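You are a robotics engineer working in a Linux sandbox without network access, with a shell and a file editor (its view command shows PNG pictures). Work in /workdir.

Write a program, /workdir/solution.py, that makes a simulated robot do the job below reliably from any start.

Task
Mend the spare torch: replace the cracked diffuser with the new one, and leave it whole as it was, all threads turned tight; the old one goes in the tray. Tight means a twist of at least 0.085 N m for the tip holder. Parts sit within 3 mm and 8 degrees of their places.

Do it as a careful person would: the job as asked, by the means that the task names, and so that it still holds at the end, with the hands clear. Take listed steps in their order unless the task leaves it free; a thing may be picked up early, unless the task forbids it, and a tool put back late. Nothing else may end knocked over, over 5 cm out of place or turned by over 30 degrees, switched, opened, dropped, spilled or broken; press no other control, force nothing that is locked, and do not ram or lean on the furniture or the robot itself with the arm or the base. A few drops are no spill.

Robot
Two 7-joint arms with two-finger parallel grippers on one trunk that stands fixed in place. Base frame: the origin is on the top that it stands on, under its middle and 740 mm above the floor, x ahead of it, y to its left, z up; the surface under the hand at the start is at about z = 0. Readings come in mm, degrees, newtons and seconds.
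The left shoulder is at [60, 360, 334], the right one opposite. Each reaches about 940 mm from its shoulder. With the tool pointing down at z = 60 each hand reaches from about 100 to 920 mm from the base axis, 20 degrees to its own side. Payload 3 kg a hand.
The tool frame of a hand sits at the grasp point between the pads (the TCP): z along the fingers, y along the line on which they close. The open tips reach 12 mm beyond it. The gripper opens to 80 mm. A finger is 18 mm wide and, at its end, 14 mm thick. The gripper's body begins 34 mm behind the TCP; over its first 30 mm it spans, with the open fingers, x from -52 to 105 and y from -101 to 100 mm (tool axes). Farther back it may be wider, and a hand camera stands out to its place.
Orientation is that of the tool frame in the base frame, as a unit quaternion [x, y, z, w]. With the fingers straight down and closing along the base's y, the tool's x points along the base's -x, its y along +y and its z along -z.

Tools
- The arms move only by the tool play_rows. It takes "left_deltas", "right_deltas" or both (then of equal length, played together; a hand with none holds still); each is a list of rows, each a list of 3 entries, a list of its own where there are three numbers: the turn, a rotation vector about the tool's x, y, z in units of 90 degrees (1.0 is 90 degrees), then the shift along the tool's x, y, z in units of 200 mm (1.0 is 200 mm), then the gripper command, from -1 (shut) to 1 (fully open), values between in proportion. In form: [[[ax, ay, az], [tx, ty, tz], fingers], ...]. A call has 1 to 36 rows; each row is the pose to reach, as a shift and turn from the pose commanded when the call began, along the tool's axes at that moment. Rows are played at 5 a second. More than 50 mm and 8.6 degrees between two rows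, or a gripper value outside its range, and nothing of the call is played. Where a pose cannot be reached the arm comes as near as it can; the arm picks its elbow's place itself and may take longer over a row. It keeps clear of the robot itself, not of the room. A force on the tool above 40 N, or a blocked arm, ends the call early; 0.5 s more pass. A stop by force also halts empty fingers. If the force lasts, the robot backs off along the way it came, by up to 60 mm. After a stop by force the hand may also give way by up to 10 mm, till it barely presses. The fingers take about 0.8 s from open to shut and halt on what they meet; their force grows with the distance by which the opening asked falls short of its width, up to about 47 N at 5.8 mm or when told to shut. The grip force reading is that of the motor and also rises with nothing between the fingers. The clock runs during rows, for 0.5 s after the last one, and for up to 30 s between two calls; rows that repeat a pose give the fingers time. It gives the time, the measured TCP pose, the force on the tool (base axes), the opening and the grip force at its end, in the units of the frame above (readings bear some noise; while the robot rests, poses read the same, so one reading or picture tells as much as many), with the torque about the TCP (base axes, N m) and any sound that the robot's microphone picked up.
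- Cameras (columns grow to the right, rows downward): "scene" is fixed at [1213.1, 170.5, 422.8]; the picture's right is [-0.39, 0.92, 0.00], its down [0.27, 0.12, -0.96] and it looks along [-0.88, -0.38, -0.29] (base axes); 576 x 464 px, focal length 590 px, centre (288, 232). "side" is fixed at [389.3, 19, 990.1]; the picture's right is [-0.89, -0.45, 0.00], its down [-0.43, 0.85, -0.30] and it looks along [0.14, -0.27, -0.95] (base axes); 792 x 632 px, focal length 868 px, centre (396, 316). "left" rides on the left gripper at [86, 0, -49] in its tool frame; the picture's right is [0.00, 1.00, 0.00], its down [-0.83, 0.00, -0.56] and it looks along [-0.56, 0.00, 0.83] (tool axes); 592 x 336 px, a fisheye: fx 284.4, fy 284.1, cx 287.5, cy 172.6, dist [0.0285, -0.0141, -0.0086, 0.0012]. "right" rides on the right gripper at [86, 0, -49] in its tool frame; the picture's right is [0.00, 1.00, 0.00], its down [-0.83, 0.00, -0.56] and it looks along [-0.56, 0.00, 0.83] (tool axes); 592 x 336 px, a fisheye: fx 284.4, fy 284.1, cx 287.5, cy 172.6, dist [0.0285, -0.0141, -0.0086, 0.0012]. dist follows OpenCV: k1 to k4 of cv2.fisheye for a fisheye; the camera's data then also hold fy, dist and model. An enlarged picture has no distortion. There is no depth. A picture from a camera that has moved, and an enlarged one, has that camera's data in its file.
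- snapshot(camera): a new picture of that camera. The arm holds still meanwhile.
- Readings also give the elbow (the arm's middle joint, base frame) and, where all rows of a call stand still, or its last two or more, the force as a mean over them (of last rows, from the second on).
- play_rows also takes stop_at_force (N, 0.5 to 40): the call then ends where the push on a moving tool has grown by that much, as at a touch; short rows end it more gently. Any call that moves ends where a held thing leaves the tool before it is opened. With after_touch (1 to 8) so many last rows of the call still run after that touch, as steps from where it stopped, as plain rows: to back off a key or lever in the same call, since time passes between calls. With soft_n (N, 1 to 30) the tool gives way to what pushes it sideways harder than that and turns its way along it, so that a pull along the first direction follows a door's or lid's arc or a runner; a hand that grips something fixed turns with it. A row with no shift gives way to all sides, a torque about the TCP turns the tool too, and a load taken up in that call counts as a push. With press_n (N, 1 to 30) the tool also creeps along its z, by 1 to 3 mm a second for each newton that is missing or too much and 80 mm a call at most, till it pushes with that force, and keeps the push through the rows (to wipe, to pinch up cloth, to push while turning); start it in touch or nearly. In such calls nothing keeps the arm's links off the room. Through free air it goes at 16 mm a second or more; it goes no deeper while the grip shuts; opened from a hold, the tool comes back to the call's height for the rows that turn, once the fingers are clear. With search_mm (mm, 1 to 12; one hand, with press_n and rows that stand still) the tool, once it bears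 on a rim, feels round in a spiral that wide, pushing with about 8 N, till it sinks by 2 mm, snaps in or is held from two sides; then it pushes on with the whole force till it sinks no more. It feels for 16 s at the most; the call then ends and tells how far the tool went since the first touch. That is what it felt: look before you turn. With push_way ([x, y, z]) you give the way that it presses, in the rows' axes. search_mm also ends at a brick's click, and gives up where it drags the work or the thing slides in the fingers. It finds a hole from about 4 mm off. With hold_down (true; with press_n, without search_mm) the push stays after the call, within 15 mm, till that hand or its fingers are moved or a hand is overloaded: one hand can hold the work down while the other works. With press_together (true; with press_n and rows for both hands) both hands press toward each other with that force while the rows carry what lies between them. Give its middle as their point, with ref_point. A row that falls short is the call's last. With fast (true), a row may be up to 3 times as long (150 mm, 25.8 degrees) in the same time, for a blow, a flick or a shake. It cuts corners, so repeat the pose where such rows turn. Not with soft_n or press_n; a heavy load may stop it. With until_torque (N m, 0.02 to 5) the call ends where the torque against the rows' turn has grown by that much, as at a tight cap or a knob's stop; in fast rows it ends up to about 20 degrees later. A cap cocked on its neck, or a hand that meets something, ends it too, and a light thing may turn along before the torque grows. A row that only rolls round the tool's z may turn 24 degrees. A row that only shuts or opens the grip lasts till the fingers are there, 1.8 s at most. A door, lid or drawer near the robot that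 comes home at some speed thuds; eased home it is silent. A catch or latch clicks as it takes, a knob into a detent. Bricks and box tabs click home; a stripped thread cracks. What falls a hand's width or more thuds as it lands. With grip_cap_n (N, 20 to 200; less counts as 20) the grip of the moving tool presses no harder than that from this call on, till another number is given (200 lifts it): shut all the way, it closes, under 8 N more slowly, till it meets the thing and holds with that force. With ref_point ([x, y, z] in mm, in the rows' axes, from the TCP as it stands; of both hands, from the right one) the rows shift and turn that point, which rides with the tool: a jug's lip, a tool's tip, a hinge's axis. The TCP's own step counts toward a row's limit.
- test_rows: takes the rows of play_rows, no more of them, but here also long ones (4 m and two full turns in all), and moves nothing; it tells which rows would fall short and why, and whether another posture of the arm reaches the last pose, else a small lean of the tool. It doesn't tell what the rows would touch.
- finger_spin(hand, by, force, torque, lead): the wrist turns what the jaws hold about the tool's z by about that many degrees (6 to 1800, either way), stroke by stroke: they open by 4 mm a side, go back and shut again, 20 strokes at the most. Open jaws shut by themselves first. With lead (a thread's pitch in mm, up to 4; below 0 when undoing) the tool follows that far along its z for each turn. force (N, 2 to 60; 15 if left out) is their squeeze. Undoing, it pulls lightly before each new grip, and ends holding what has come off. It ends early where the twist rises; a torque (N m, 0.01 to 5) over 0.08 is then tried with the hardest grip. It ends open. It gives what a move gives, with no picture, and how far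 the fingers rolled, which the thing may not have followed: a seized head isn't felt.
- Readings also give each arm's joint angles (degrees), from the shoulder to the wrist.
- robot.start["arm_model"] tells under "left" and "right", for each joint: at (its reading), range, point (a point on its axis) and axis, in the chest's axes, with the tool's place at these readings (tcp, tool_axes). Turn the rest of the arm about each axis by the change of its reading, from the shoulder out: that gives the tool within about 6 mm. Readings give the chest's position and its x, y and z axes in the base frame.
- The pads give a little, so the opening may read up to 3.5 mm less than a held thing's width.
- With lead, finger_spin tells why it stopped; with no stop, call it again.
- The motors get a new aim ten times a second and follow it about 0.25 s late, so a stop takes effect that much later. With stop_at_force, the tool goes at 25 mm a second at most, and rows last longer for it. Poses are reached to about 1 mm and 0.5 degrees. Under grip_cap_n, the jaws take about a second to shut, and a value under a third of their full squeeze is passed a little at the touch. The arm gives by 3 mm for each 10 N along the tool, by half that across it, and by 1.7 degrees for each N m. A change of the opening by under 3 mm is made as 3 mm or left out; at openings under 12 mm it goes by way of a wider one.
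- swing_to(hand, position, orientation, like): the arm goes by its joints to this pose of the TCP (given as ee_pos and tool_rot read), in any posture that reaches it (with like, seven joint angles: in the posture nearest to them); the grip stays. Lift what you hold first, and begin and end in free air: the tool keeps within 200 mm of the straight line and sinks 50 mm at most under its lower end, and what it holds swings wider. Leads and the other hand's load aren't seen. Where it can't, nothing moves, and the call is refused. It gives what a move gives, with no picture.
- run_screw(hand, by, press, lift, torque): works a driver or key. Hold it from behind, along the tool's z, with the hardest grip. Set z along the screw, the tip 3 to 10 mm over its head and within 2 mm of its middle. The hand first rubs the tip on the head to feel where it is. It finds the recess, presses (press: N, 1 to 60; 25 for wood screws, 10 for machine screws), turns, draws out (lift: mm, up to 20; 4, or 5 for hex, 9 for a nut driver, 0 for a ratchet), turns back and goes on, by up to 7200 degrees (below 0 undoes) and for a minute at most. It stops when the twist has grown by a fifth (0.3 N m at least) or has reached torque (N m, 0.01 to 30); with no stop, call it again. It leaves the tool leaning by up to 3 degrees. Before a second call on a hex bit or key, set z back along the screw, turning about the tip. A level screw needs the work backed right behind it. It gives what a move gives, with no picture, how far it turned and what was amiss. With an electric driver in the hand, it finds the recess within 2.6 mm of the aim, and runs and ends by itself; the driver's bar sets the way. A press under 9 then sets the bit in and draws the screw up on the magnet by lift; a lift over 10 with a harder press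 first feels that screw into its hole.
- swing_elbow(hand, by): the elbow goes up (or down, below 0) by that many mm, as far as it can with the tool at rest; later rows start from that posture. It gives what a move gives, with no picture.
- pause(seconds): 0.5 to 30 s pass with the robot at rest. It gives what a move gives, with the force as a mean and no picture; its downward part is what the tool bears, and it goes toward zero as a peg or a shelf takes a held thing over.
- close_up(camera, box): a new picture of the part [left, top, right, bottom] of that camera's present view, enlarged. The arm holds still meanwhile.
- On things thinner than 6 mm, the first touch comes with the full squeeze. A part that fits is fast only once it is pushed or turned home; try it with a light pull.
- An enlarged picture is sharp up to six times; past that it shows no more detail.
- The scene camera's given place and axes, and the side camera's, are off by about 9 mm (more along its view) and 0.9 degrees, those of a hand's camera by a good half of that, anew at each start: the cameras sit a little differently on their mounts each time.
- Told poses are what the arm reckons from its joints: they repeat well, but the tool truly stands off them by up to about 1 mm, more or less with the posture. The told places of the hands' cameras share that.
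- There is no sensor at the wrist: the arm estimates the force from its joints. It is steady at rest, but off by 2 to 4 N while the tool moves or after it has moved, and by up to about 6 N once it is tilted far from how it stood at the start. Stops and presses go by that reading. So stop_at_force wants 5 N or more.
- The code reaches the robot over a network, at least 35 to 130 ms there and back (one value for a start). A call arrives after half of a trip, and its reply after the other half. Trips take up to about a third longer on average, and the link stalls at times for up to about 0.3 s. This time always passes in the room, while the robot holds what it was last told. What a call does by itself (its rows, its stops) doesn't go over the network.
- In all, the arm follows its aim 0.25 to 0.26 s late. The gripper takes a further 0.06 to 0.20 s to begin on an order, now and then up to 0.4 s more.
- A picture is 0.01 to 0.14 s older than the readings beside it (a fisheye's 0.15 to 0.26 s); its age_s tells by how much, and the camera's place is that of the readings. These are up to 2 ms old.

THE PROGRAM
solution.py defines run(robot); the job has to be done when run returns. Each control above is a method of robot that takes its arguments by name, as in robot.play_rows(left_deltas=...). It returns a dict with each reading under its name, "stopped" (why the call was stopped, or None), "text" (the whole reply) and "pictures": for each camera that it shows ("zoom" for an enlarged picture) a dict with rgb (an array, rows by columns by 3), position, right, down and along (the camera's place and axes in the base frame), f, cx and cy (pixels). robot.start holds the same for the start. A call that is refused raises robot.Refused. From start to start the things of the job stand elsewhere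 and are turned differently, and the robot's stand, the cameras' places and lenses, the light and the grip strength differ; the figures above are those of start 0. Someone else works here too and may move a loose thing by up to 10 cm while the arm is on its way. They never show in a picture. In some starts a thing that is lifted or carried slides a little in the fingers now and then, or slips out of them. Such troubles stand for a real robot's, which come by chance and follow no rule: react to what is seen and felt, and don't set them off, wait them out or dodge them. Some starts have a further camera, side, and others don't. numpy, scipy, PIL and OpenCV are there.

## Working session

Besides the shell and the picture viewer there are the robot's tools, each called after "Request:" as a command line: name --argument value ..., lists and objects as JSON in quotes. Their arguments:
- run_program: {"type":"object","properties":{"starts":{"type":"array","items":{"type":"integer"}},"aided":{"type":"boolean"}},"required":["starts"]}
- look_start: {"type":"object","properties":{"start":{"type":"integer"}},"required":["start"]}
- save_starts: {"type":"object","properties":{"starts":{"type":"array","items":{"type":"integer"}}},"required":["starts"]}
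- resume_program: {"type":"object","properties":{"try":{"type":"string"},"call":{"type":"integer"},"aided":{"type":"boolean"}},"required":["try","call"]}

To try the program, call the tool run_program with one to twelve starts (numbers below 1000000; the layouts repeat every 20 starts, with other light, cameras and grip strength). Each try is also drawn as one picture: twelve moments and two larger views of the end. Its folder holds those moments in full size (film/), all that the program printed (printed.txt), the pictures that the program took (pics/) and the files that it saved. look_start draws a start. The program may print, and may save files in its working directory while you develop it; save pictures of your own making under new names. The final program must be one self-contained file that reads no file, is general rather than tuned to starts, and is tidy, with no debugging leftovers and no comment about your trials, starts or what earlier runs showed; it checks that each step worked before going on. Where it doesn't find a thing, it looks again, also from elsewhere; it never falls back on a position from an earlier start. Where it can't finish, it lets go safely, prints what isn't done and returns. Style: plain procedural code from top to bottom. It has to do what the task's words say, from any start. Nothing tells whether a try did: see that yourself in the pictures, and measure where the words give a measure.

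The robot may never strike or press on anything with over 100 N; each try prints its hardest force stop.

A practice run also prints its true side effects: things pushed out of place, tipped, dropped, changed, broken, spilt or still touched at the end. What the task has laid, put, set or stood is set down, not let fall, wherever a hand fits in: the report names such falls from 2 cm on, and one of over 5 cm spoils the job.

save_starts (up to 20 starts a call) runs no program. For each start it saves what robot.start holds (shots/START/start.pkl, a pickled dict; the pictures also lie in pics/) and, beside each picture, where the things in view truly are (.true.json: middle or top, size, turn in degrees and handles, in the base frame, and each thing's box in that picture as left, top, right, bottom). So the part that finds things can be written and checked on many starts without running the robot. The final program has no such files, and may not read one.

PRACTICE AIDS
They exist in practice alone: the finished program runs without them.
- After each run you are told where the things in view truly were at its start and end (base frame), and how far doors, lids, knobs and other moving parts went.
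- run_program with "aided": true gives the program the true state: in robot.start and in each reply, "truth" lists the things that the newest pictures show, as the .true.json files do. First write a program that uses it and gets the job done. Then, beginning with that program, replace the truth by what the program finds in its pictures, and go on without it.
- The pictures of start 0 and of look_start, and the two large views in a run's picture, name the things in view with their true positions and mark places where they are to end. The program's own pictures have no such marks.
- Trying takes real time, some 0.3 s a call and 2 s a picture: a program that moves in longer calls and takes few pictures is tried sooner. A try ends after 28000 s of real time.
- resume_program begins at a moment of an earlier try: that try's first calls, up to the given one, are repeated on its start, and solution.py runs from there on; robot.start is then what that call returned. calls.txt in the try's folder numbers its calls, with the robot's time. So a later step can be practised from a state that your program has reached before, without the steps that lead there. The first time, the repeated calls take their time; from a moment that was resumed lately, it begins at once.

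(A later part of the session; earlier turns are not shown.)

```bash
cd /workdir && cat src/f_job.py
```

```text
def held_pose():
    foot, frame = arm['grip']
    return arm['place'] + arm['frame'] @ foot, arm['frame'] @ frame


def lean_in_hand(axis):
    """The hand's tilt that stands a part with this axis (in tool axes) upright."""
    return np.degrees(np.arctan2(axis[0], -axis[2]))


def grasp_choices(part, pose):
    """Ways to take the part, each as (cost, place, yaw, tilt, pose)."""
    facts, (foot, frame) = PARTS[part], pose
    if standing(pose):
        place = foot + facts['grips'][0] * frame[:, 2]
        flats = np.degrees(np.arctan2(frame[1, 0], frame[0, 0]))
        yaws = yaw_choices(place, flats, 60) if part == 'holder' else yaw_choices(place)
        return [(0.02 * abs(yaw + 90), place, yaw, 0, pose) for yaw in yaws]
    choices, ends = [], [pose]
    if part in ('old', 'new'):
        ends.append((foot + facts['length'] * frame[:, 2], frame * [-1, 1, -1]))
    for foot, frame in ends:
        axis = frame[:, 2]
        for tilt in (0,) if part == 'old' else (40, 30, 20, -20, -10, 0):
            place = foot + facts['grips'][1] * axis
            fingers = 12 * np.cos(np.radians(tilt)) + 9 * abs(np.sin(np.radians(tilt)))
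            place[2] = max(place[2], floor_at(place[:2]) + fingers + 1.5)
            heading = np.degrees(np.arctan2(axis[1], axis[0])) + 180 * (tilt <= 0)
            for yaw in yaw_choices(place, heading, 360):
                lean = lean_in_hand(axis @ attitude(yaw, tilt))
                choices.append((0.2 * abs(lean), place, yaw, tilt, (foot, frame)))
    return choices


def reach_for(robot, part, pose):
    """Brings the open fingers round the part, with a last look on the way. Gives the part's pose."""
    for _ in range(4):
        maps, plans = obstacles(without=part, torch=not on_torch(pose)), []
        for spare in (18, 10):
            opening = 2 * PARTS[part]['radius'] + spare
            points = hand_points(opening)
            for cost, place, yaw, tilt, end in grasp_choices(part, pose):
                room = clearance(maps, points @ attitude(yaw, tilt).T + place)
                plans.append((cost - min(room, 16) + 30 * (room < 0) - 0.7 * spare, opening, place, yaw, tilt, end))
        plans.sort(key=lambda plan: plan[0])
        plan = next((plan for plan in plans[:12] if reachable(robot, *plan[2:5])), None)
        if plan is None:
            raise Unfinished(f"the {PARTS[part]['name']} is out of reach")
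        _, arm['opening'], place, yaw, tilt, pose = plan
        top = max(pose[0][2], pose[0][2] + PARTS[part]['length'] * pose[1][2, 2]) + 25 * (not standing(pose))
        travel(robot, np.array([*place[:2], top + 28]), yaw, tilt)
        if on_torch(pose):
            break
        seen = look_again(robot, part, pose)
        moved, pose = np.linalg.norm(middle_of(part, seen) - middle_of(part, pose)), seen
        world['poses'][part] = pose
        if moved < 1.2:
            break
    if lower(robot, place, 0, 4) > 4:
        raise Setback(f"the fingers met something on the way to the {PARTS[part]['name']}")
    return pose


def take_hold(robot, part, pose):
    """Shuts the fingers on the part, checks its width, and notes how it sits between them."""
    facts = PARTS[part]
    set_fingers(robot, 0, grip_cap_n=facts['squeeze'])
    if not -4.5 < arm['gap'] - 2 * facts['radius'] < 1.5:
        raise Setback(f"the fingers did not close on the {facts['name']}")
    foot, axis = (pose[0] - arm['place']) @ arm['frame'], pose[1][:, 2] @ arm['frame']
    arm['grip'] = (foot * [1, 0, 1], turn([0, 180 - lean_in_hand(axis), 0]))
    arm['holds'] = part


def release(robot):
    """Eases the push, opens the fingers and rises clear of the part."""
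    part, pose = arm['holds'], held_pose()
    arm['holds'], world['poses'][part] = None, pose
    play(robot, [row(shift=1.5 * UP @ arm['frame'])])
    set_fingers(robot, arm['gap'] + 16)
    move(robot, np.array([*arm['place'][:2], max(arm['place'][2], pose[0][2] + PARTS[part]['length']) + 25]), step=8)


def unscrew(robot):
    """Turns the tip holder till it is off its thread and still held."""
    for _ in range(6):
        reply = note(robot.finger_spin(hand='left', by=-1800, force=30, lead=-THREAD_LEAD))
        if 'come off' in str(reply['stopped']):
            return np.array([*world['torch'], arm['place'][2] - PARTS['holder']['grips'][0]]), np.eye(3)
    raise Setback('the tip holder did not come off its thread')


def pick_up(robot, part, pose):
    """Takes the part from where it is, and lifts it clear."""
    pose = reach_for(robot, part, pose)
    if part == 'holder' and on_torch(pose):
        pose = unscrew(robot)
    take_hold(robot, part, pose)
    rise = max(PARTS[part]['over'] + 28 - pose[0][2], 10) if on_torch(pose) else 28
    move(robot, arm['place'] + rise * UP, step=6)
    look_in_hand(robot)


def parking_spot(part):
    """Free mat near the torch, with room for the hand to work round this part and the others."""
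    room = distance_to(~world['free'])
    from_torch = np.linalg.norm(GRID - world['torch'], axis=-1)
    score = np.minimum(room, 75) - 0.25 * from_torch - 500 * ((room < 35) | (from_torch < 80))
    others = [(middle_of(other, pose)[:2], 145 if 'nozzle' in (part, other) else 80)
              for other, pose in world['poses'].items() if other != part and pose is not None and not on_torch(pose)]
    others += [(world['tray'][0], 145)] + [(spot, 60) for spot in world['blocked']]
    for spot, distance in others:
        score -= 2 * np.maximum(distance - np.linalg.norm(GRID - spot, axis=-1), 0)
    return GRID.reshape(-1, 2)[score.argmax()]


def tray_middle(robot):
    """Looks at the tray from above, and follows it if it has been moved."""
    for height in (130, 300, 130, 380, 130):
        spot = world['tray'][0]
        travel(robot, np.array([*spot, height]), yaw_choices(spot)[0])
        tray = find_box(snapshot(robot), 'red', 0.7 * TRAY_TOP, TRAY_SIZE)
        world['tray'] = tray or world['tray']
        if tray and np.linalg.norm(tray[0] - spot) < 12:
            return tray[0]
    raise Unfinished('the tray was not found again')


def plan_set_down(spot):
    """The hand's pose that rests the held part squarely on the spot, as far as the hand has room."""
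    part, (foot, frame) = arm['holds'], arm['grip']
    radius, length = PARTS[part]['radius'], PARTS[part]['length']
    rim = radius * turn(np.arange(0, 360, 30)[:, None] * UP)[:, :, 0]
    body = foot + np.vstack([rim, rim + length * UP]) @ frame.T
    points = hand_points(arm['gap'] + 16)
    lean = (lean_in_hand(frame[:, 2]) + 45) % 90 - 45
    for tilt in np.linspace(lean * (abs(lean) > 2), 0, 4):
        part_depth, hand_depth = (-(cloud @ attitude(0, tilt)[2]).min() for cloud in (body, points))
        if hand_depth < part_depth + 1.5:
            break
    maps, plans = obstacles(), []
    for yaw in yaw_choices(spot):
        frame = attitude(yaw, tilt)
        place = np.array([*(spot - (frame @ body.mean(0))[:2]), floor_at(spot) + max(part_depth, hand_depth)])
        room = clearance(maps, points @ frame.T + place + 1.5 * UP * (floor_at(spot) > 0) + 0.1 * UP)
        plans.append((0.02 * abs(yaw + 90) - min(room, 16), place, yaw))
    return (*min(plans, key=lambda plan: plan[0])[1:], tilt)


def set_down(robot, spot):
    """Carries the held part to the spot, lowers it till it rests there, and lets go."""
    for _ in range(4):
        place, yaw, tilt = plan_set_down(spot)
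        travel(robot, place + 28 * UP, yaw, tilt)
        if look_in_hand(robot) < 2:
            break
    if lower(robot, place, 6, 2) > 5 and look_in_hand(robot) + held_pose()[0][2] > floor_at(spot) + 18:
        world['blocked'].append(spot)
        raise Setback('something is in the way of setting the part down')
    release(robot)


def plan_insertion(robot):
    """The hand's pose that holds the part upright where it first rests on the torch."""
    facts, (foot, frame) = PARTS[arm['holds']], arm['grip']
    lean = lean_in_hand(frame[:, 2])
    tilt = lean * (abs(lean) > 1.5)
    maps, points, plans = obstacles(torch=False), hand_points(arm['gap'] + 16), []
    for yaw in yaw_choices(world['torch']):
        place = np.array([*world['torch'], facts['rest']]) - attitude(yaw, tilt) @ foot
        room = clearance(maps, points @ attitude(yaw, tilt).T + place)
        easiest = -90 if tilt < 25 else 15
        plans.append((0.05 * abs(yaw - easiest) - min(room, 16) + 30 * (room < 0), place, yaw))
    for _, place, yaw in sorted(plans, key=lambda plan: plan[0]):
        if reachable(robot, place, yaw, tilt):
            return place, yaw, tilt
    raise Unfinished(f"the {facts['name']} cannot be held upright over the torch")


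def insert(robot):
    """Carries the held part over the torch and lowers it till it rests on its axis."""
    part = arm['holds']
    facts = PARTS[part]
    depth = facts['over'] - facts['rest']
    for _ in range(4):
        place, yaw, tilt = plan_insertion(robot)
        travel(robot, place + (depth + 28) * UP, yaw, tilt)
        if look_in_hand(robot) < 1:
            break
    move(robot, place + (depth + 6) * UP, yaw, tilt, step=8)
    for attempt in range(4):
        move(robot, place - 3 * UP, yaw, tilt, step=2 if part == 'nozzle' else 1.5, stop_at_force=7)
        if arm['place'][2] < place[2] + 2 and (attempt or part != 'holder'):
            break
        play(robot, [row()] * 3, press_n=8, search_mm=4, push_way=(-UP @ arm['frame']).tolist())
        place[:2] = arm['place'][:2]
        if arm['place'][2] < place[2] + 2:
            break
    look_in_hand(robot)
    foot = held_pose()[0]
    if foot[2] > facts['rest'] + (2 if part == 'holder' else 8) or np.linalg.norm(foot[:2] - world['torch']) > 4:
        raise Setback(f"the {facts['name']} did not go onto the torch")


def push_home(robot):
    """Pushes the held nozzle straight down till it snaps into its seat."""
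    depth = min(held_pose()[0][2] - PARTS['nozzle']['seat'], 6) + 3
    play(robot, [row(shift=(0, 0, d)) for d in (*np.linspace(1, depth, 8), depth, depth, depth - 3)])


def screw_down(robot):
    """Turns the tip holder down its thread till it bears on the diffuser."""
    if arm['holds']:
        world['poses']['holder'], arm['holds'] = held_pose(), None
    for _ in range(3):
        if note(robot.finger_spin(hand='left', by=1800, force=30, lead=THREAD_LEAD, torque=0.15))['stopped']:
            break
    set_fingers(robot, 32)
    move(robot, arm['place'] + 45 * UP, step=8)


def tighten(robot, pose):
    """Turns the seated tip holder by its flats till its corners pry the jaws apart.

    That takes well over the twist asked for, and the capped grip keeps it from stripping the thread.
    """
    reach_for(robot, 'holder', pose)
    set_fingers(robot, 0, grip_cap_n=40)
    narrowest, tight = arm['gap'], False
    for _ in range(22):
        play(robot, [row(rotation=(0, 0, 4))] * 2)
        narrowest = min(narrowest, arm['gap'])
        tight = 12 < narrowest < 14.3 and arm['gap'] > narrowest + 0.5
        if tight:
            break
    set_fingers(robot, 32)
    move(robot, arm['place'] + 45 * UP, step=8)
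    return tight


def recover(robot, setback):
    """After a setback: opens fingers that hold nothing, and rises clear."""
    print(f'Setback: {setback}.')
    try:
        note(robot.pause(seconds=1))
        if arm['holds']:
            move(robot, arm['place'] + 30 * UP, step=6)
            look_in_hand(robot)
            return
    except Setback as further:
        print(f'Setback: {further}.')
    if not arm['holds']:
        set_fingers(robot, max(arm['gap'] + 16, 32))
        play(robot, [row(shift=d * UP @ arm['frame']) for d in range(6, 37, 6)])


def take_off(robot, part):
    """Gets the part off the torch: the cracked diffuser into the tray, the others onto the mat."""
    for _ in range(10):
        try:
            if not arm['holds']:
                pose = locate(robot, part)
                in_tray = within(world['tray'], middle_of(part, pose)[:2], -6)
                if not on_torch(pose) and (in_tray or part != 'old'):
                    return
                pick_up(robot, part, pose)
            set_down(robot, tray_middle(robot) if part == 'old' else parking_spot(part))
        except Setback as setback:
            recover(robot, setback)
    raise Unfinished(f"the {PARTS[part]['name']} could not be taken off and set down")


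def put_on(robot, part):
    """Gets the part onto the torch and home: the diffuser seated, the holder tight, the nozzle snapped."""
    facts, tight, stuck = PARTS[part], False, 0
    for _ in range(14):
        try:
            if not arm['holds']:
                pose = locate(robot, part)
                height = pose[0][2] if on_torch(pose) and pose[1][2, 2] > 0.99 else np.inf
                if height < facts['seat'] + 1.2:
                    if tight or part != 'holder':
                        return
                    tight = tighten(robot, pose)
                    continue
                if part != 'new' and height < facts['rest'] + 2.5 and stuck < 2:
                    stuck += 1
                    take_hold(robot, part, reach_for(robot, part, pose))
                else:
                    stuck, tight = 0, False
                    pick_up(robot, part, pose)
                    insert(robot)
            else:
                insert(robot)
            square = abs(arm['tilt asked']) < 4 and abs(arm['grip'][0][2] - facts['grips'][0]) < 4
            if part == 'holder' and square:
                screw_down(robot)
                continue
            if part == 'nozzle' and square:
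                push_home(robot)
            release(robot)
        except Setback as setback:
            recover(robot, setback)
    raise Unfinished(f"the {facts['name']} could not be put on")


def stand_clear(robot):
    """Sets down whatever is still held, and lifts the open hand well above the work."""
    for _ in range(3):
        try:
            if arm['holds']:
                set_down(robot, parking_spot(arm['holds']))
            set_fingers(robot, max(arm['gap'] + 16, 32) if arm['gap'] < 60 else 80)
            move(robot, np.array([*arm['place'][:2], max(arm['place'][2], 300)]), step=15)
            return
        except Setback as setback:
            recover(robot, setback)


def run(robot):
    arm.update({'holds': None, 'grip': None, 'opening': 80.0, 'tilt asked': 0})
    world.update(mount=np.zeros(6), tray=None, poses=dict.fromkeys(('nozzle', 'holder', 'old', 'new')), blocked=[])
    note(robot.start)
    steps = [('find the torch', look_for_torch), ('measure the torch', calibrate_camera), ('survey the table', survey),
             ('find the new diffuser', locate, 'new'),
             ('pull off the gas nozzle', take_off, 'nozzle'), ('unscrew the tip holder', take_off, 'holder'),
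             ('lay the cracked diffuser in the tray', take_off, 'old'), ('seat the new diffuser', put_on, 'new'),
             ('screw the tip holder tight', put_on, 'holder'), ('snap the gas nozzle on', put_on, 'nozzle')]
    try:
        park_right_arm(robot)
        while steps:
            _, action, *parts = steps[0]
            action(robot, *parts)
            steps.pop(0)
    except (Unfinished, Setback, robot.Refused) as trouble:
        print(f'Stopped: {trouble}.')
    try:
        stand_clear(robot)
    except robot.Refused as trouble:
        print(f'The hand could not be drawn back: {trouble}')
    print('Not done: ' + ', '.join(step[0] for step in steps) + '.' if steps else 'The torch is mended.')
```

```bash
cd /workdir && cat src/e_look.py && cat tools/build.sh tools/dev_tail.py
```

```text
def park_right_arm(robot):
    """Draws the right hand back and up, out of the left arm's way."""
    frame = Rotation.from_quat(robot.start['right_tool_rot']).as_matrix()
    shift = (np.array([330, -400, 480]) - robot.start['right_ee_pos']) @ frame
    count = int(np.linalg.norm(shift) / 35) + 1
    robot.play_rows(right_deltas=[[[0, 0, 0], (shift * k / count / 200).tolist(), 1] for k in range(1, count + 1)])


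def look_for_torch(robot):
    """Looks over the table from high up, from one place after another, till the torch shows."""
    for x, y, yaw in ((450, 80, -90), (450, -80, -90), (620, 60, -90), (400, 200, 0), (500, -200, 0)):
        move(robot, np.array([x, y, 350.]), yaw, 0)
        found = find_torch(snapshot(robot))
        if found:
            world['plate'], world['torch'] = found
            return
    raise Unfinished('the torch was not found')


def calibrate_camera(robot):
    """Sights the nozzle's mouth from several poses, and solves for the camera's mount and the torch."""
    length, seat = PARTS['nozzle']['length'], PARTS['nozzle']['seat']
    sightings = []
    for yaw, aside, height in ((-90, 0, 250), (-180, 0, 170), (-90, 0, 170), (0, 0, 170),
                               (-90, 40, 180), (-90, -40, 180), (-135, 0, 200), (-45, 0, 200)):
        foot = np.array([*world['torch'], seat])
        move(robot, foot + [aside, 0, height - seat], yaw, 0)
        span = 18 if sightings else 27
        view = close_up(robot, foot + length * UP, span + 14)
        (foot, frame), match = fit_part('mouth', [view], (foot, np.eye(3)), foot + length * UP,
                                        (span, span, 13.5, 0, 0, 0), (1, 1, 1, 1, 1, 0))
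        if match > 0.75:
            top = foot + length * frame[:, 2]
            sightings.append((arm['place'], view['tool'], (top - view['eye']) @ view['tool'], frame[:, 2] @ view['tool']))
            world['torch'] = top[:2] if len(sightings) == 1 else world['torch']
        if len(sightings) == 6:
            break
    if len(sightings) < 5:
        raise Unfinished('the nozzle could not be measured')

    def misses(guess):
        shift, skew, top = guess[:3], turn(guess[3:6]), [*guess[6:], seat + length]
        return np.concatenate([[*(place + tool @ (CAMERA_PLACE + shift + skew @ ray) - top), *(57 * tool @ skew @ axis)[:2]]
                               for place, tool, ray, axis in sightings] + [0.1 * guess[3:6]])

    solved = least_squares(misses, [0, 0, 0, 0, 0, 0, *world['torch']], loss='soft_l1', f_scale=0.5)
    if np.median(abs(solved.fun)) > 0.6:
        raise Unfinished('the sightings of the nozzle do not agree')
    world['mount'], world['torch'] = solved.x[:6], solved.x[6:]
    for part in ('nozzle', 'holder', 'old'):
        world['poses'][part] = (np.array([*world['torch'], PARTS[part]['seat']]), np.eye(3))


def overviews(robot, around):
    """Wide pictures of the table, each from another side."""
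    for x, y, yaw in ((-30, 110, -90), (120, -20, -90), (-110, 0, 0), (60, 60, -180), (-120, -60, -90)):
        move(robot, np.array([*arm['place'][:2], max(arm['place'][2], 250)]))
        move(robot, np.array([around[0] + x, around[1] + y, 330]), yaw, 0)
        yield snapshot(robot)


def survey(robot):
    """Maps the table, and finds the tray and the likeliest place of the new diffuser."""
    views = []
    for view in overviews(robot, world['torch']):
        views.append(view)
        world['plate'] = find_box(view, 'blue', PLATE_TOP, PLATE_SIZE) or world['plate']
        world['tray'] = find_box(view, 'red', 0.7 * TRAY_TOP, TRAY_SIZE) or world['tray']
        if len(views) > 1 and world['tray']:
            break
    else:
        raise Unfinished('the tray was not found')
    world['free'], world['heights'] = map_table(views, world['plate'], world['torch'], world['tray'])
    found = sorted((entry for view in views for entry in part_candidates(view, 'new', world['torch'])),
                   key=lambda entry: entry[0])
    if found:
        world['poses']['new'] = (np.array([*found[0][1], 0]), np.eye(3))


def on_torch(pose):
    return pose[0][2] > 45 and np.linalg.norm(pose[0][:2] - world['torch']) < 12


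def standing(pose):
    return pose[1][2, 2] > 0.94


def middle_of(part, pose):
    return pose[0] + PARTS[part]['length'] / 2 * pose[1][:, 2]


def floor_at(spot):
    if within(world['tray'], spot, -3):
        return TRAY_FLOOR
    return PLATE_TOP if within(world['plate'], spot) else 0


def look_on_torch(robot, part):
    """The part's pose if it is on the torch, else None."""
    facts, spin = PARTS[part], part == 'holder'
    pose = (np.array([*world['torch'], facts['seat'] + 4.5]), np.eye(3))
    arm['opening'] = 2 * facts['radius'] + 18
    travel(robot, np.array([*world['torch'], 175 if part == 'nozzle' else 160]), -90)
    centre = middle_of(part, pose) + 15 * UP * (part == 'nozzle')
    view = close_up(robot, centre, 0.35 * facts['length'] + 16)
    upright, match = fit_part(part, [view], pose, centre, (0, 0, 7.5, 0, 0, 30 * spin), (0.1, 0.1, 1, 0, 0, spin))
    if match < 0.75:
        pose = (pose[0] + 6 * UP, pose[1])
        askew, other = fit_part(part, [view], pose, centre, (3, 3, 13.5, 8, 8, 30 * spin), (1, 1, 1, 1, 1, spin))
        if other > max(match + 0.1, GOOD_MATCH) and on_torch(askew) and askew[0][2] > facts['seat'] - 2:
            return askew
    return upright if match > GOOD_MATCH and upright[0][2] > facts['seat'] - 2 else None


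def look_on_table(robot, part, spot):
    """The part's pose if it stands or lies near that spot, else None."""
    facts, spin, floor = PARTS[part], part == 'holder', floor_at(spot)
    arm['opening'] = 2 * facts['radius'] + 18
    above, yaws = np.array([*spot, 165]), yaw_choices(spot)
    travel(robot, above, yaws[0])
    pose = (np.array([*spot, floor]), np.eye(3))
    centre = middle_of(part, pose)
    view = close_up(robot, centre, 0.4 * facts['length'] + 32)
    upright, match = fit_part(part, [view], pose, centre, (18, 18, 0, 0, 0, 30 * spin), (1, 1, 0, 0, 0, spin))
    if match > 0.7:
        return upright
    centre = np.array([*spot, floor + facts['radius']])
    frame = turn([0, -90, 0])
    pose = (centre - facts['length'] / 2 * frame[:, 2], frame)
    lying, other = fit_part(part, [view], pose, centre, (0, 15, 15, 180, 0, 0), (0.1, 1, 1, 1, 0.3, spin))
    if match > max(other, GOOD_MATCH):
        return upright
    if other < 0.3:
        return None
    centre = middle_of(part, lying)
    travel(robot, np.array([*centre[:2], 165]), yaws[0] + 90)
    views = [close_up(robot, centre, 0.5 * facts['length'] + 15), view]
    lying, match = fit_part(part, views, lying, centre, (4.5, 3, 3, 0, 16, 30 * spin), (1, 1, 1, 1, 1, spin))
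    return lying if match > GOOD_MATCH - 0.1 else None


def look_again(robot, part, pose):
    """The part's pose on the table, measured anew from close by."""
    centre = middle_of(part, pose)
    view = close_up(robot, centre + 15 * UP * (part == 'nozzle' and standing(pose)), 0.4 * PARTS[part]['length'] + 18)
    if standing(pose):
        pose, match = fit_part(part, [view], pose, centre, (6, 6, 0, 0, 0, 0), (1, 1, 0, 0, 0, part == 'holder'))
    else:
        match = fit_part(part, [view], pose, centre, (0,) * 6, (0.1,) * 6)[1] + 0.15
    if match < GOOD_MATCH:
        raise Setback(f"the {PARTS[part]['name']} is no longer where it was")
    return pose


def sightings_of(robot, part):
    """Looks for the part: where it was last, then at all that resembles it from several sides."""
    last = world['poses'][part]
    near = world['torch'] if last is None else middle_of(part, last)[:2]
    by_torch = np.linalg.norm(near - world['torch']) < 30
    if last is not None:
        yield look_on_torch(robot, part) if by_torch else look_on_table(robot, part, near)
    world['poses'][part] = None
    known = [middle_of(other, pose)[:2] for other, pose in world['poses'].items()
             if pose is not None and not on_torch(pose)]
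    for view in overviews(robot, world['torch']):
        spots = [spot for rank, spot in part_candidates(view, part, near) if rank < 650
                 and all(np.linalg.norm(spot - other) > 15 for other in known)]
        for spot in spots[:3]:
            yield look_on_table(robot, part, spot)
    yield look_on_torch(robot, part)


def locate(robot, part):
    for pose in sightings_of(robot, part):
        if pose is not None:
            world['poses'][part] = pose
            return pose
    raise Unfinished(f"the {PARTS[part]['name']} was not found")


def look_in_hand(robot):
    """Measures how the held part sits in the fingers, and tells how far its foot has moved."""
    part, (foot, frame) = arm['holds'], arm['grip']
    length, spin = PARTS[part]['length'], part == 'holder'
    view = close_up(robot, arm['place'] + arm['frame'] @ (foot + min(0.4 * length, 30) * frame[:, 2]), 0.4 * length + 22)
    tool, place = view['tool'], arm['place']
    pose = (place + tool @ foot, tool @ frame)
    slide = min(0.55 * length, 27)
    best, match = fit_part(part, [view], pose, place, (0, 1.5, slide, 0, 0, 30 * spin), (0.1, 1, 1, 0.2, 0, spin))
    if match < 0.8:
        turned, other = fit_part(part, [view], pose, place, (4.5, 0, slide, 0, 32, 16 * spin), (1, 1, 1, 0.3, 1, spin))
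        if other > match + 0.08:
            best, match = turned, other
    if match < 0.4:
        return np.inf
    arm['grip'] = ((best[0] - place) @ tool, tool.T @ best[1])
    return np.linalg.norm(arm['grip'][0] - foot)
#!/bin/bash
cd /workdir; cat src/a_head.py src/b_fit.py <(printf '\n\n') src/c_map.py src/d_arm.py src/e_look.py src/f_job.py > clean.py
if [ "$1" = clean ]; then cp clean.py solution.py; else cat clean.py tools/dev_tail.py "$@" > solution.py; fi
python -m py_compile solution.py && wc -l clean.py


# ---------------- development hooks ----------------
import pickle, time as _time, traceback
np.set_printoptions(precision=2, suppress=True, linewidth=220)
_log=open('log.txt','w'); _n={'pic':0,'call':0,'t':0,'truth':{}}
def _say(*a): print(*a,file=_log,flush=True)
class _Proxy:
    def __init__(s,r): s._r=r; s.start=r.start; s.Refused=r.Refused
    def __getattr__(s,name):
        f=getattr(s._r,name)
        def call(**kw):
            if '_HOOK' in globals(): _HOOK(s._r,name,kw)
            r=f(**kw); _n['call']+=1
            for t in r.get('truth',[]): _n['truth'][t['name']]=t
            o={k:v for k,v in kw.items() if 'deltas' not in k and k not in('hand','box','camera')}
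            extra=[l for l in r['text'].split('\n') if l and not l.startswith(('left_','right_','t:','chest','left joints allow','stops so far','stopped in','right joints allow'))]
            if 'left_ee_pos' in r and name!='pause':
                R=Rotation.from_quat(r['left_tool_rot']).as_matrix(); _n['t']=r['t']
                _say(f"  #{_n['call']} {name} t={r['t']} p={r['left_ee_pos']} yaw={np.degrees(np.arctan2(-R[0,1],R[1,1])):.1f} z={R[:2,2]*57.3} F={r['left_wrist_force']} Tz={r['left_wrist_torque'][2]} o={r['left_opening']} g={r['left_finger_force']} q={np.array(r['left_joint angles']).round().astype(int).tolist()}",o or '',str(r['stopped'] or '')[:110],[e[:160] for e in extra] or '')
            elif name=='test_rows': _say('  test',r['text'][:400].replace('\n',' | '))
            elif name=='pause' and extra: _say('  pause',extra)
            return r
        return call
def _trace(name):
    f=globals()[name]
    def g(*a,**k):
        _say(f"> {name}",[x for x in a[1:] if isinstance(x,str)],f"t={_n['t']} call={_n['call']}")
        r=f(*a,**k)
        if name in('locate',): _say('< locate',a[1],r[0],r[1][:,2])
        if name=='look_in_hand': _say('< in hand',arm['grip'][0],'lean %.1f moved %.1f'%(lean_in_hand(arm['grip'][1][:,2]),r))
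        if name=='calibrate_camera': _say('< mount',world['mount'],world['torch'])
        if name=='tighten': _say('< tight',r)
        if name=='survey': pickle.dump(world,open('world.pkl','wb'))
        return r
    globals()[name]=g
for _f in 'locate look_in_hand calibrate_camera survey pick_up set_down insert push_home screw_down tighten recover take_off put_on release'.split(): _trace(_f)
_fit=fit_part
def fit_part(part,views,pose,pivot,spans,freedom):
    t=_time.process_time(); r=_fit(part,views,pose,pivot,spans,freedom); _n['pic']+=1
    v=views[0]; im=v['rgb'].copy(); P,N,vis=outline(part,r[0][0][None],r[0][1][None],v['eye'])
    for u in project(v,P[0][vis[0]]):
        if abs(u).max()<5000: cv2.circle(im,(int(u[0]*16),int(u[1]*16)),24,(0,255,255),-1,cv2.LINE_AA,4)
    cv2.imwrite(f"f{_n['pic']:03d}_{part}.jpg",im[...,::-1])
    pickle.dump((part,[{**w,'rgb':cv2.imencode('.png',w['rgb'])[1]} for w in views],pose,pivot,spans,freedom,r),open(f"f{_n['pic']:03d}_{part}.pkl",'wb'))
    _say(f"   fit{_n['pic']:03d} {part} {tuple(spans)} -> {r[0][0]} ax {r[0][1][:2,2]*57.3} spin {np.degrees(np.arctan2(r[0][1][1,0],r[0][1][0,0]))%60:.1f} match {r[1]:.2f} ({_time.process_time()-t:.1f}s)")
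    return r
_snap=snapshot
def snapshot(robot):
    v=_snap(robot); _n['pic']+=1; pickle.dump(v,open(f"f{_n['pic']:03d}_wide.pkl",'wb')); cv2.imwrite(f"f{_n['pic']:03d}_wide.jpg",v['rgb'][...,::-1]); _say(f"   wide{_n['pic']:03d}"); return v
_run=run
def run(robot):
    try: _run(_Proxy(robot))
    except Exception: _say(traceback.format_exc()); raise
```

```bash
cd /workdir && cat src/b_fit.py src/c_map.py
```

```text
def unit(v):
    return v / np.maximum(np.linalg.norm(v, axis=-1, keepdims=True), 1e-9)


def turn(degrees):
    """Rotation matrices from rotation vectors given in degrees."""
    return Rotation.from_rotvec(np.radians(degrees)).as_matrix()


def project(view, points):
    """Pixel positions of points given in the base frame."""
    x, y, z = np.moveaxis((points - view['eye']) @ view['axes'], -1, 0)
    if view['dist'] is None:
        scale = 1 / np.maximum(z, 1e-3)
    else:
        radius = np.hypot(x, y) + 1e-9
        angle = np.minimum(np.arctan2(radius, z), 1.4)
        scale = angle * np.polyval([*view['dist'][::-1], 1], angle ** 2) / radius
    return np.stack([x * scale, y * scale], -1) * view['focal'] + view['centre']


def sample(image, pixels):
    """Interpolated image values at the pixels, and which of these lie in the picture."""
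    height, width = image.shape[:2]
    flat = pixels.reshape(-1, 2).astype(np.float32)
    padded = np.resize(flat, (len(flat) // 1024 + 1, 1024, 2))
    values = cv2.remap(image, padded, None, cv2.INTER_LINEAR, borderMode=cv2.BORDER_REPLICATE)
    values = values.reshape(-1, *image.shape[2:])[:len(flat)]
    inside = ((pixels >= 1) & (pixels <= [width - 2, height - 2])).all(-1)
    return values.reshape(pixels.shape[:-1] + image.shape[2:]), inside


def ramp(value, low, high):
    return np.clip((value - low) / (high - low), 0, 1)


def colour_map(rgb, colour):
    """How much each pixel looks like the named colour, from 0 to 1."""
    r, g, b = np.moveaxis(np.log(cv2.GaussianBlur(rgb.astype(np.float32), (0, 0), 0.8) + 3), -1, 0)
    if colour == 'mat':
        return ramp(g - np.maximum(r, b), 0.05, 0.13) * ramp(g - b, 0.75, 0.6)
    if colour == 'blue':
        return ramp(b - r, 0.25, 0.4) * ramp(b - g, 0.0, 0.1)
    if colour == 'red':
        return ramp(r - g, 0.7, 0.9) * ramp(g - b, 0.45, 0.3)
    if colour == 'copper':
        return ramp(r - b, 0.3, 0.6) * ramp(g - b, 0.1, 0.3) * ramp(r - g, -0.25, -0.1)
    if colour == 'brown':
        return ramp(r - g, -0.02, 0.08) * ramp(r - g, 0.6, 0.45) * ramp(g, 4.8, 4.5)
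    neutral = ramp(abs(r - g), 0.18, 0.1) * ramp(abs(b - g), 0.28, 0.18)
    return neutral * (ramp(g, 4.8, 5.0) if colour == 'paper' else ramp(g, 3.8, 4.15))


def round_part(profile, bores, hexagon=(0, 0)):
    """Edge samples of a turned part: its flanks, its rims and the edges of a hexagonal foot.

    profile holds (height, radius) from the bottom up, bores the bore radii of the bottom and
    top faces (None: no such face), hexagon the foot's height and half its width across flats.
    A fixed edge is a point, its tangent, its outward way and the normals of its two faces.
    """
    up = np.array([0., 0., 1.])
    flanks, fixed = [], []
    hex_height, half = hexagon
    for (h0, r0), (h1, r1) in zip(profile, profile[1:]):
        for share in (np.arange(int((h1 - h0) / 1.5)) + 0.5) / max(int((h1 - h0) / 1.5), 1):
            flanks += [(h0 + share * (h1 - h0), r0 + share * (r1 - r0), (r1 - r0) / (h1 - h0), side)
                       for side in (-1, 1)]
    for (height, radius), bore, face in zip((profile[0], profile[-1]), bores, (-up, up)):
        for angle in np.linspace(0, 360, 0 if bore is None else int(4 * radius), endpoint=False):
            out, along = turn(angle * up)[:, :2].T
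            fixed.append((radius * out + height * up, along, out + face, out, face))
            if bore:
                fixed.append((bore * out + height * up, along, face - out, face, face))
    for angle in range(30, 390, 60) if hex_height else ():
        out, along = turn(angle * up)[:, :2].T
        beside = turn((angle + 60) * up)[:, 0]
        for share in np.linspace(0.12, 0.88, 6):
            spot = half * (out + (2 * share - 1) * along / 3 ** 0.5)
            fixed.append((spot, along, out - up, out, -up))
            fixed.append((spot + hex_height * up, along, out + up, out, out))
            fixed.append((half * (out + along / 3 ** 0.5) + share * hex_height * up, up,
                          out + beside, out, beside))
    return {'flanks': np.array(flanks).T, 'fixed': np.array(fixed).transpose(1, 0, 2)}


def outline(part, feet, frames, eye):
    """Edge points, their outward normals and their visibility for many poses of a part."""
    eyes = np.einsum('nij,ni->nj', frames, eye - feet)
    height, radius, slope, side = SHAPES[part]['flanks']
    cosine = (radius + slope * (eyes[:, 2:] - height)) / (np.hypot(eyes[:, :1], eyes[:, 1:2]) + 1e-6)
    angle = np.arctan2(eyes[:, 1:2], eyes[:, :1]) + side * np.arccos(np.clip(cosine, -1, 1))
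    x, y, one = np.cos(angle), np.sin(angle), np.ones_like(angle)
    spots, tangents, outward, face_a, face_b = SHAPES[part]['fixed']
    rays = eyes[:, None] - spots
    across = np.cross(tangents, rays)
    across *= np.sign((across * outward).sum(-1, keepdims=True))
    points = np.concatenate([np.stack([radius * x, radius * y, height * one], -1), spots + 0 * rays], 1)
    normals = unit(np.concatenate([np.stack([x, y, -slope * one], -1), across], 1))
    facing = np.maximum((unit(rays) * face_a).sum(-1), (unit(rays) * face_b).sum(-1)) > 0.1
    back = frames.transpose(0, 2, 1)
    return points @ back + feet[:, None], normals @ back, np.concatenate([abs(cosine) < 0.95, facing], 1)


def nearest_on_axis(pose, point):
    foot, frame = pose
    return foot + (point - foot) @ frame[:, 2] * frame[:, 2]


def displaced(pose, pivot, steps):
    """The pose after each step: shifts along the part's own axes, and turns about the pivot."""
    foot, frame = pose
    pivot = nearest_on_axis(pose, pivot)
    frames = frame @ turn(steps[:, 3:])
    slide = (foot - pivot) @ frame[:, 2] + steps[:, 2:3]
    return pivot + steps[:, :2] @ frame[:, :2].T + slide * frames[:, :, 2], frames


def smoothed(view, part, blur):
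    """Log colours, blurred by so many mm, with the nearness of the part's colour as a fourth channel."""
    scale = view['pixels_per_mm']
    likeness = cv2.GaussianBlur(colour_map(view['rgb'], PARTS[part]['colour']), (0, 0), 0.3 * scale)
    likeness = cv2.dilate(likeness, cv2.getStructuringElement(cv2.MORPH_ELLIPSE, (2 * int(scale) + 3,) * 2))
    layers = np.dstack([np.log(view['rgb'].astype(np.float32) + 20), likeness])
    return cv2.GaussianBlur(layers, (0, 0), max(blur * scale, 0.6))


def edge_support(inner, outer):
    contrast = np.linalg.norm(inner[..., :3] - outer[..., :3], axis=-1)
    return contrast / (contrast + 0.15) * (0.15 + 0.85 * inner[..., 3])


def coarse_poses(part, view, pose, pivot, spans, count=14):
    """The best distinct poses on a grid within the spans (three shifts, three turns)."""
    pitch = np.array([1.5] * 3 + [min(8, 300 / PARTS[part]['length'])] * 3)
    ranges = [np.arange(-(span // gap), span // gap + 1) * gap for span, gap in zip(spans, pitch)]
    steps = np.array(list(itertools.product(*ranges)))
    image = smoothed(view, part, 0.6)
    scores = []
    for chunk in np.array_split(steps, len(steps) // 1500 + 1):
        points, normals, visible = outline(part, *displaced(pose, pivot, chunk), view['eye'])
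        inner, inside = sample(image, project(view, points - normals))
        outer, _ = sample(image, project(view, points + normals))
        scores.append(((edge_support(inner, outer) - 0.2) * visible * inside).sum(1))
    ranked = steps[np.argsort(-np.concatenate(scores))]
    best = [np.zeros(6)]
    while len(ranked) and len(best) < count:
        best.append(ranked[0])
        ranked = ranked[abs((ranked - ranked[0]) / pitch).max(1) > 2.5]
    feet, frames = displaced(pose, pivot, np.array(best))
    return list(zip(feet, frames))


def edge_offsets(part, view, image, pose, reach):
    """For each visible edge point: its index, normal, distance to the picture's edge, and strength."""
    points, normals, visible = (a[0] for a in outline(part, pose[0][None], pose[1][None], view['eye']))
    offsets = np.arange(-reach - 0.3, reach + 0.31, 0.05)
    lines = points[:, None] + offsets[:, None] * normals[:, None]
    tangents = unit(np.cross(normals, view['eye'] - points))[:, None]
    values, inside = sample(image, project(view, np.array([lines + d * tangents for d in (-.5, -.25, 0, .25, .5)])))
    values, inside = values.mean(0), inside.all(0)
    offsets = offsets[6:-6]
    slope = np.linalg.norm(values[:, 8:-4, :3] - values[:, 4:-8, :3], axis=-1)
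    support = edge_support(values[:, :-12], values[:, 12:])
    best = np.argmax(slope * (0.15 + values[:, :-12, 3]) * (1 - 0.5 * (offsets / reach) ** 2), 1)
    index = np.flatnonzero(visible & inside.all(1))
    return index, points[index], normals[index], offsets[best[index]], support[index, best[index]]


def refine_pose(part, views, images, pose, pivot, freedom):
    """Draws the model's edges onto the pictures' edges. Gives the pose and the share that matched."""
    for reach in (1.6, 1.6, 1.2, 0.8, 0.5, 0.5):
        found = [edge_offsets(part, view, image, pose, reach)[1:] for view, image in zip(views, images)]
        points, normals, offsets, support = (np.concatenate(column) for column in zip(*found))
        if len(points) < 20:
            return pose, 0.0
        levers = np.radians(np.cross(points - nearest_on_axis(pose, pivot), normals))
        slopes = np.hstack([normals @ pose[1], levers @ pose[1]]) * freedom
        step, weights = np.zeros(6), support
        for _ in range(6):
            step = np.linalg.solve(slopes.T * weights @ slopes + 0.02 * np.eye(6), slopes.T * weights @ offsets)
            misses = offsets - slopes @ step
            weights = support / (1 + (misses / (0.25 * reach)) ** 2)
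        feet, frames = displaced(pose, pivot, (step * freedom)[None])
        pose = feet[0], frames[0]
    return pose, float(np.mean(ramp(abs(misses), 0.35, 0.05) * ramp(support, 0.1, 0.3)))


def fit_part(part, views, pose, pivot, spans, freedom):
    """Searches round the pose in the first view, then refines in all. Gives pose and match."""
    images = [smoothed(view, part, 0.1) for view in views]
    fits = [refine_pose(part, views, images, start, pivot, np.array(freedom, float))
            for start in coarse_poses(part, views[0], pose, pivot, spans)]
    return max(fits, key=lambda fit: fit[1])


SHAPES = {
    'nozzle': round_part([(0, 12.5), (60, 12.5), (84, 10)], (11, 8)),
    'mouth': round_part([(82, 10.2), (84, 10)], (None, 8)),
    'holder': round_part([(18, 4), (33, 4), (40, 2.2)], (None, 0), hexagon=(12, 7)),
    'old': round_part([(0, 9), (24, 9)], (4.5, 4.5)),
    'new': round_part([(0, 9), (24, 9)], (4.5, 4.5)),
}
def top_view(view, colour, height):
    """A picture's likeness to a colour, laid onto the grid at that height."""
    points = np.dstack([GRID, np.full(GRID.shape[:2], height)])
    values, inside = sample(colour_map(view['rgb'], colour), project(view, points))
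    return values * inside * (unit(points - view['eye']) @ view['axes'][:, 2] > 0.4)


def disc(radius):
    return cv2.getStructuringElement(cv2.MORPH_ELLIPSE, (2 * int(radius / CELL) + 1,) * 2)


def distance_to(mask):
    return CELL * cv2.distanceTransform((~mask).astype(np.uint8), cv2.DIST_L2, 5)


def patches(likeness, bridge, smallest, largest):
    """Masks of the connected patches with an area (mm2) in the given range."""
    mask = cv2.morphologyEx((likeness > 0.5).astype(np.uint8), cv2.MORPH_CLOSE, disc(bridge))
    _, labels, stats, _ = cv2.connectedComponentsWithStats(mask)
    areas = stats[:, cv2.CC_STAT_AREA] * CELL ** 2
    return [labels == k for k in range(1, len(areas)) if smallest <= areas[k] <= largest]


def mat_around(mask, mat):
    """The share of mat in a band round the patch."""
    mask = mask.astype(np.uint8)
    return mat[cv2.dilate(mask, disc(14)) > cv2.dilate(mask, disc(6))].mean()


def bounding_box(mask):
    """Middle, unit axes (the long one first) and sizes of the smallest rectangle round a patch."""
    middle, sizes, angle = cv2.minAreaRect(GRID[mask].astype(np.float32))
    axes = turn([0, 0, angle])[:2, :2].T
    order = np.argsort(sizes)[::-1]
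    return np.array(middle), axes[order], np.array(sizes)[order]


def within(box, points, margin=0):
    middle, axes, sizes = box
    return (abs((points - middle) @ axes.T) <= sizes / 2 + margin).all(-1)


def find_box(view, colour, height, sizes):
    """The patch of that colour and size which lies on the mat, or None."""
    mat, found = top_view(view, 'mat', height), []
    for mask in patches(top_view(view, colour, height), 16, 0.5 * np.prod(sizes), 1.6 * np.prod(sizes)):
        box = bounding_box(mask)
        found.append((mat_around(mask, mat) - abs(np.log(box[2] / sizes)).sum(), box))
    score, box = max(found, key=lambda entry: entry[0], default=(0, None))
    return box if score > 0.1 else None


def find_torch(view):
    """The blue plate's box and the place of the copper nozzle above it, or None."""
    plate = find_box(view, 'blue', PLATE_TOP, PLATE_SIZE)
    if plate is None:
        return None
    heights = PARTS['nozzle']['seat'] + np.linspace(0, PARTS['nozzle']['length'], 8)
    copper = np.mean([top_view(view, 'copper', height) for height in heights], 0)
    copper = cv2.GaussianBlur(copper, (0, 0), 8 / CELL) * within(plate, GRID, 5)
    return (plate, GRID.reshape(-1, 2)[copper.argmax()]) if copper.max() > 0.4 else None


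def part_candidates(view, part, near):
    """Patches that may be the part, each as (rank, spot on the table), the likeliest first."""
    area = 2 * PARTS[part]['radius'] * PARTS[part]['length']
    mat, found = top_view(view, 'mat', 0), []
    for mask in patches(top_view(view, PARTS[part]['colour'], 0), 3, 0.2 * area, 3.5 * area):
        spot = GRID[mask].mean(0)
        spot += (view['eye'][:2] - spot) * PARTS[part]['length'] / 3 / view['eye'][2]
        found.append((np.linalg.norm(spot - near) + 400 * (1 - mat_around(mask, mat)), spot))
    return sorted(found, key=lambda entry: entry[0])


def map_table(views, plate, torch, tray):
    """The free mat, and how high the things on the table may be, the tray and loose parts aside."""
    free = (np.max([top_view(view, 'mat', 0) for view in views], 0) > 0.5).astype(np.uint8)
    free = cv2.morphologyEx(cv2.morphologyEx(free, cv2.MORPH_OPEN, disc(4)), cv2.MORPH_CLOSE, disc(4))
    free = max(patches(free, 0, 0, np.inf), key=np.sum)
    paper = np.min([top_view(view, 'paper', 0) for view in views], 0) > 0.5
    paper = cv2.morphologyEx(paper.astype(np.uint8), cv2.MORPH_OPEN, disc(8)) > 0
    taken = ~free & (within(bounding_box(free), GRID, -12) | paper) & ~within(tray, GRID, 12)
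    taken = np.any(patches(taken, 0, 900, np.inf), 0)
    heights = taken * np.minimum(8 + 2 * distance_to(free), 280)
    on_plate = within(plate, GRID, 8)
    heights[on_plate] = np.minimum(heights[on_plate], PLATE_TOP)
    heights[within((torch + 60 * unit(plate[0] - torch), plate[1], CLAMP_SIZE), GRID)] = CLAMP_TOP
    return free, heights.astype(np.float32)
```

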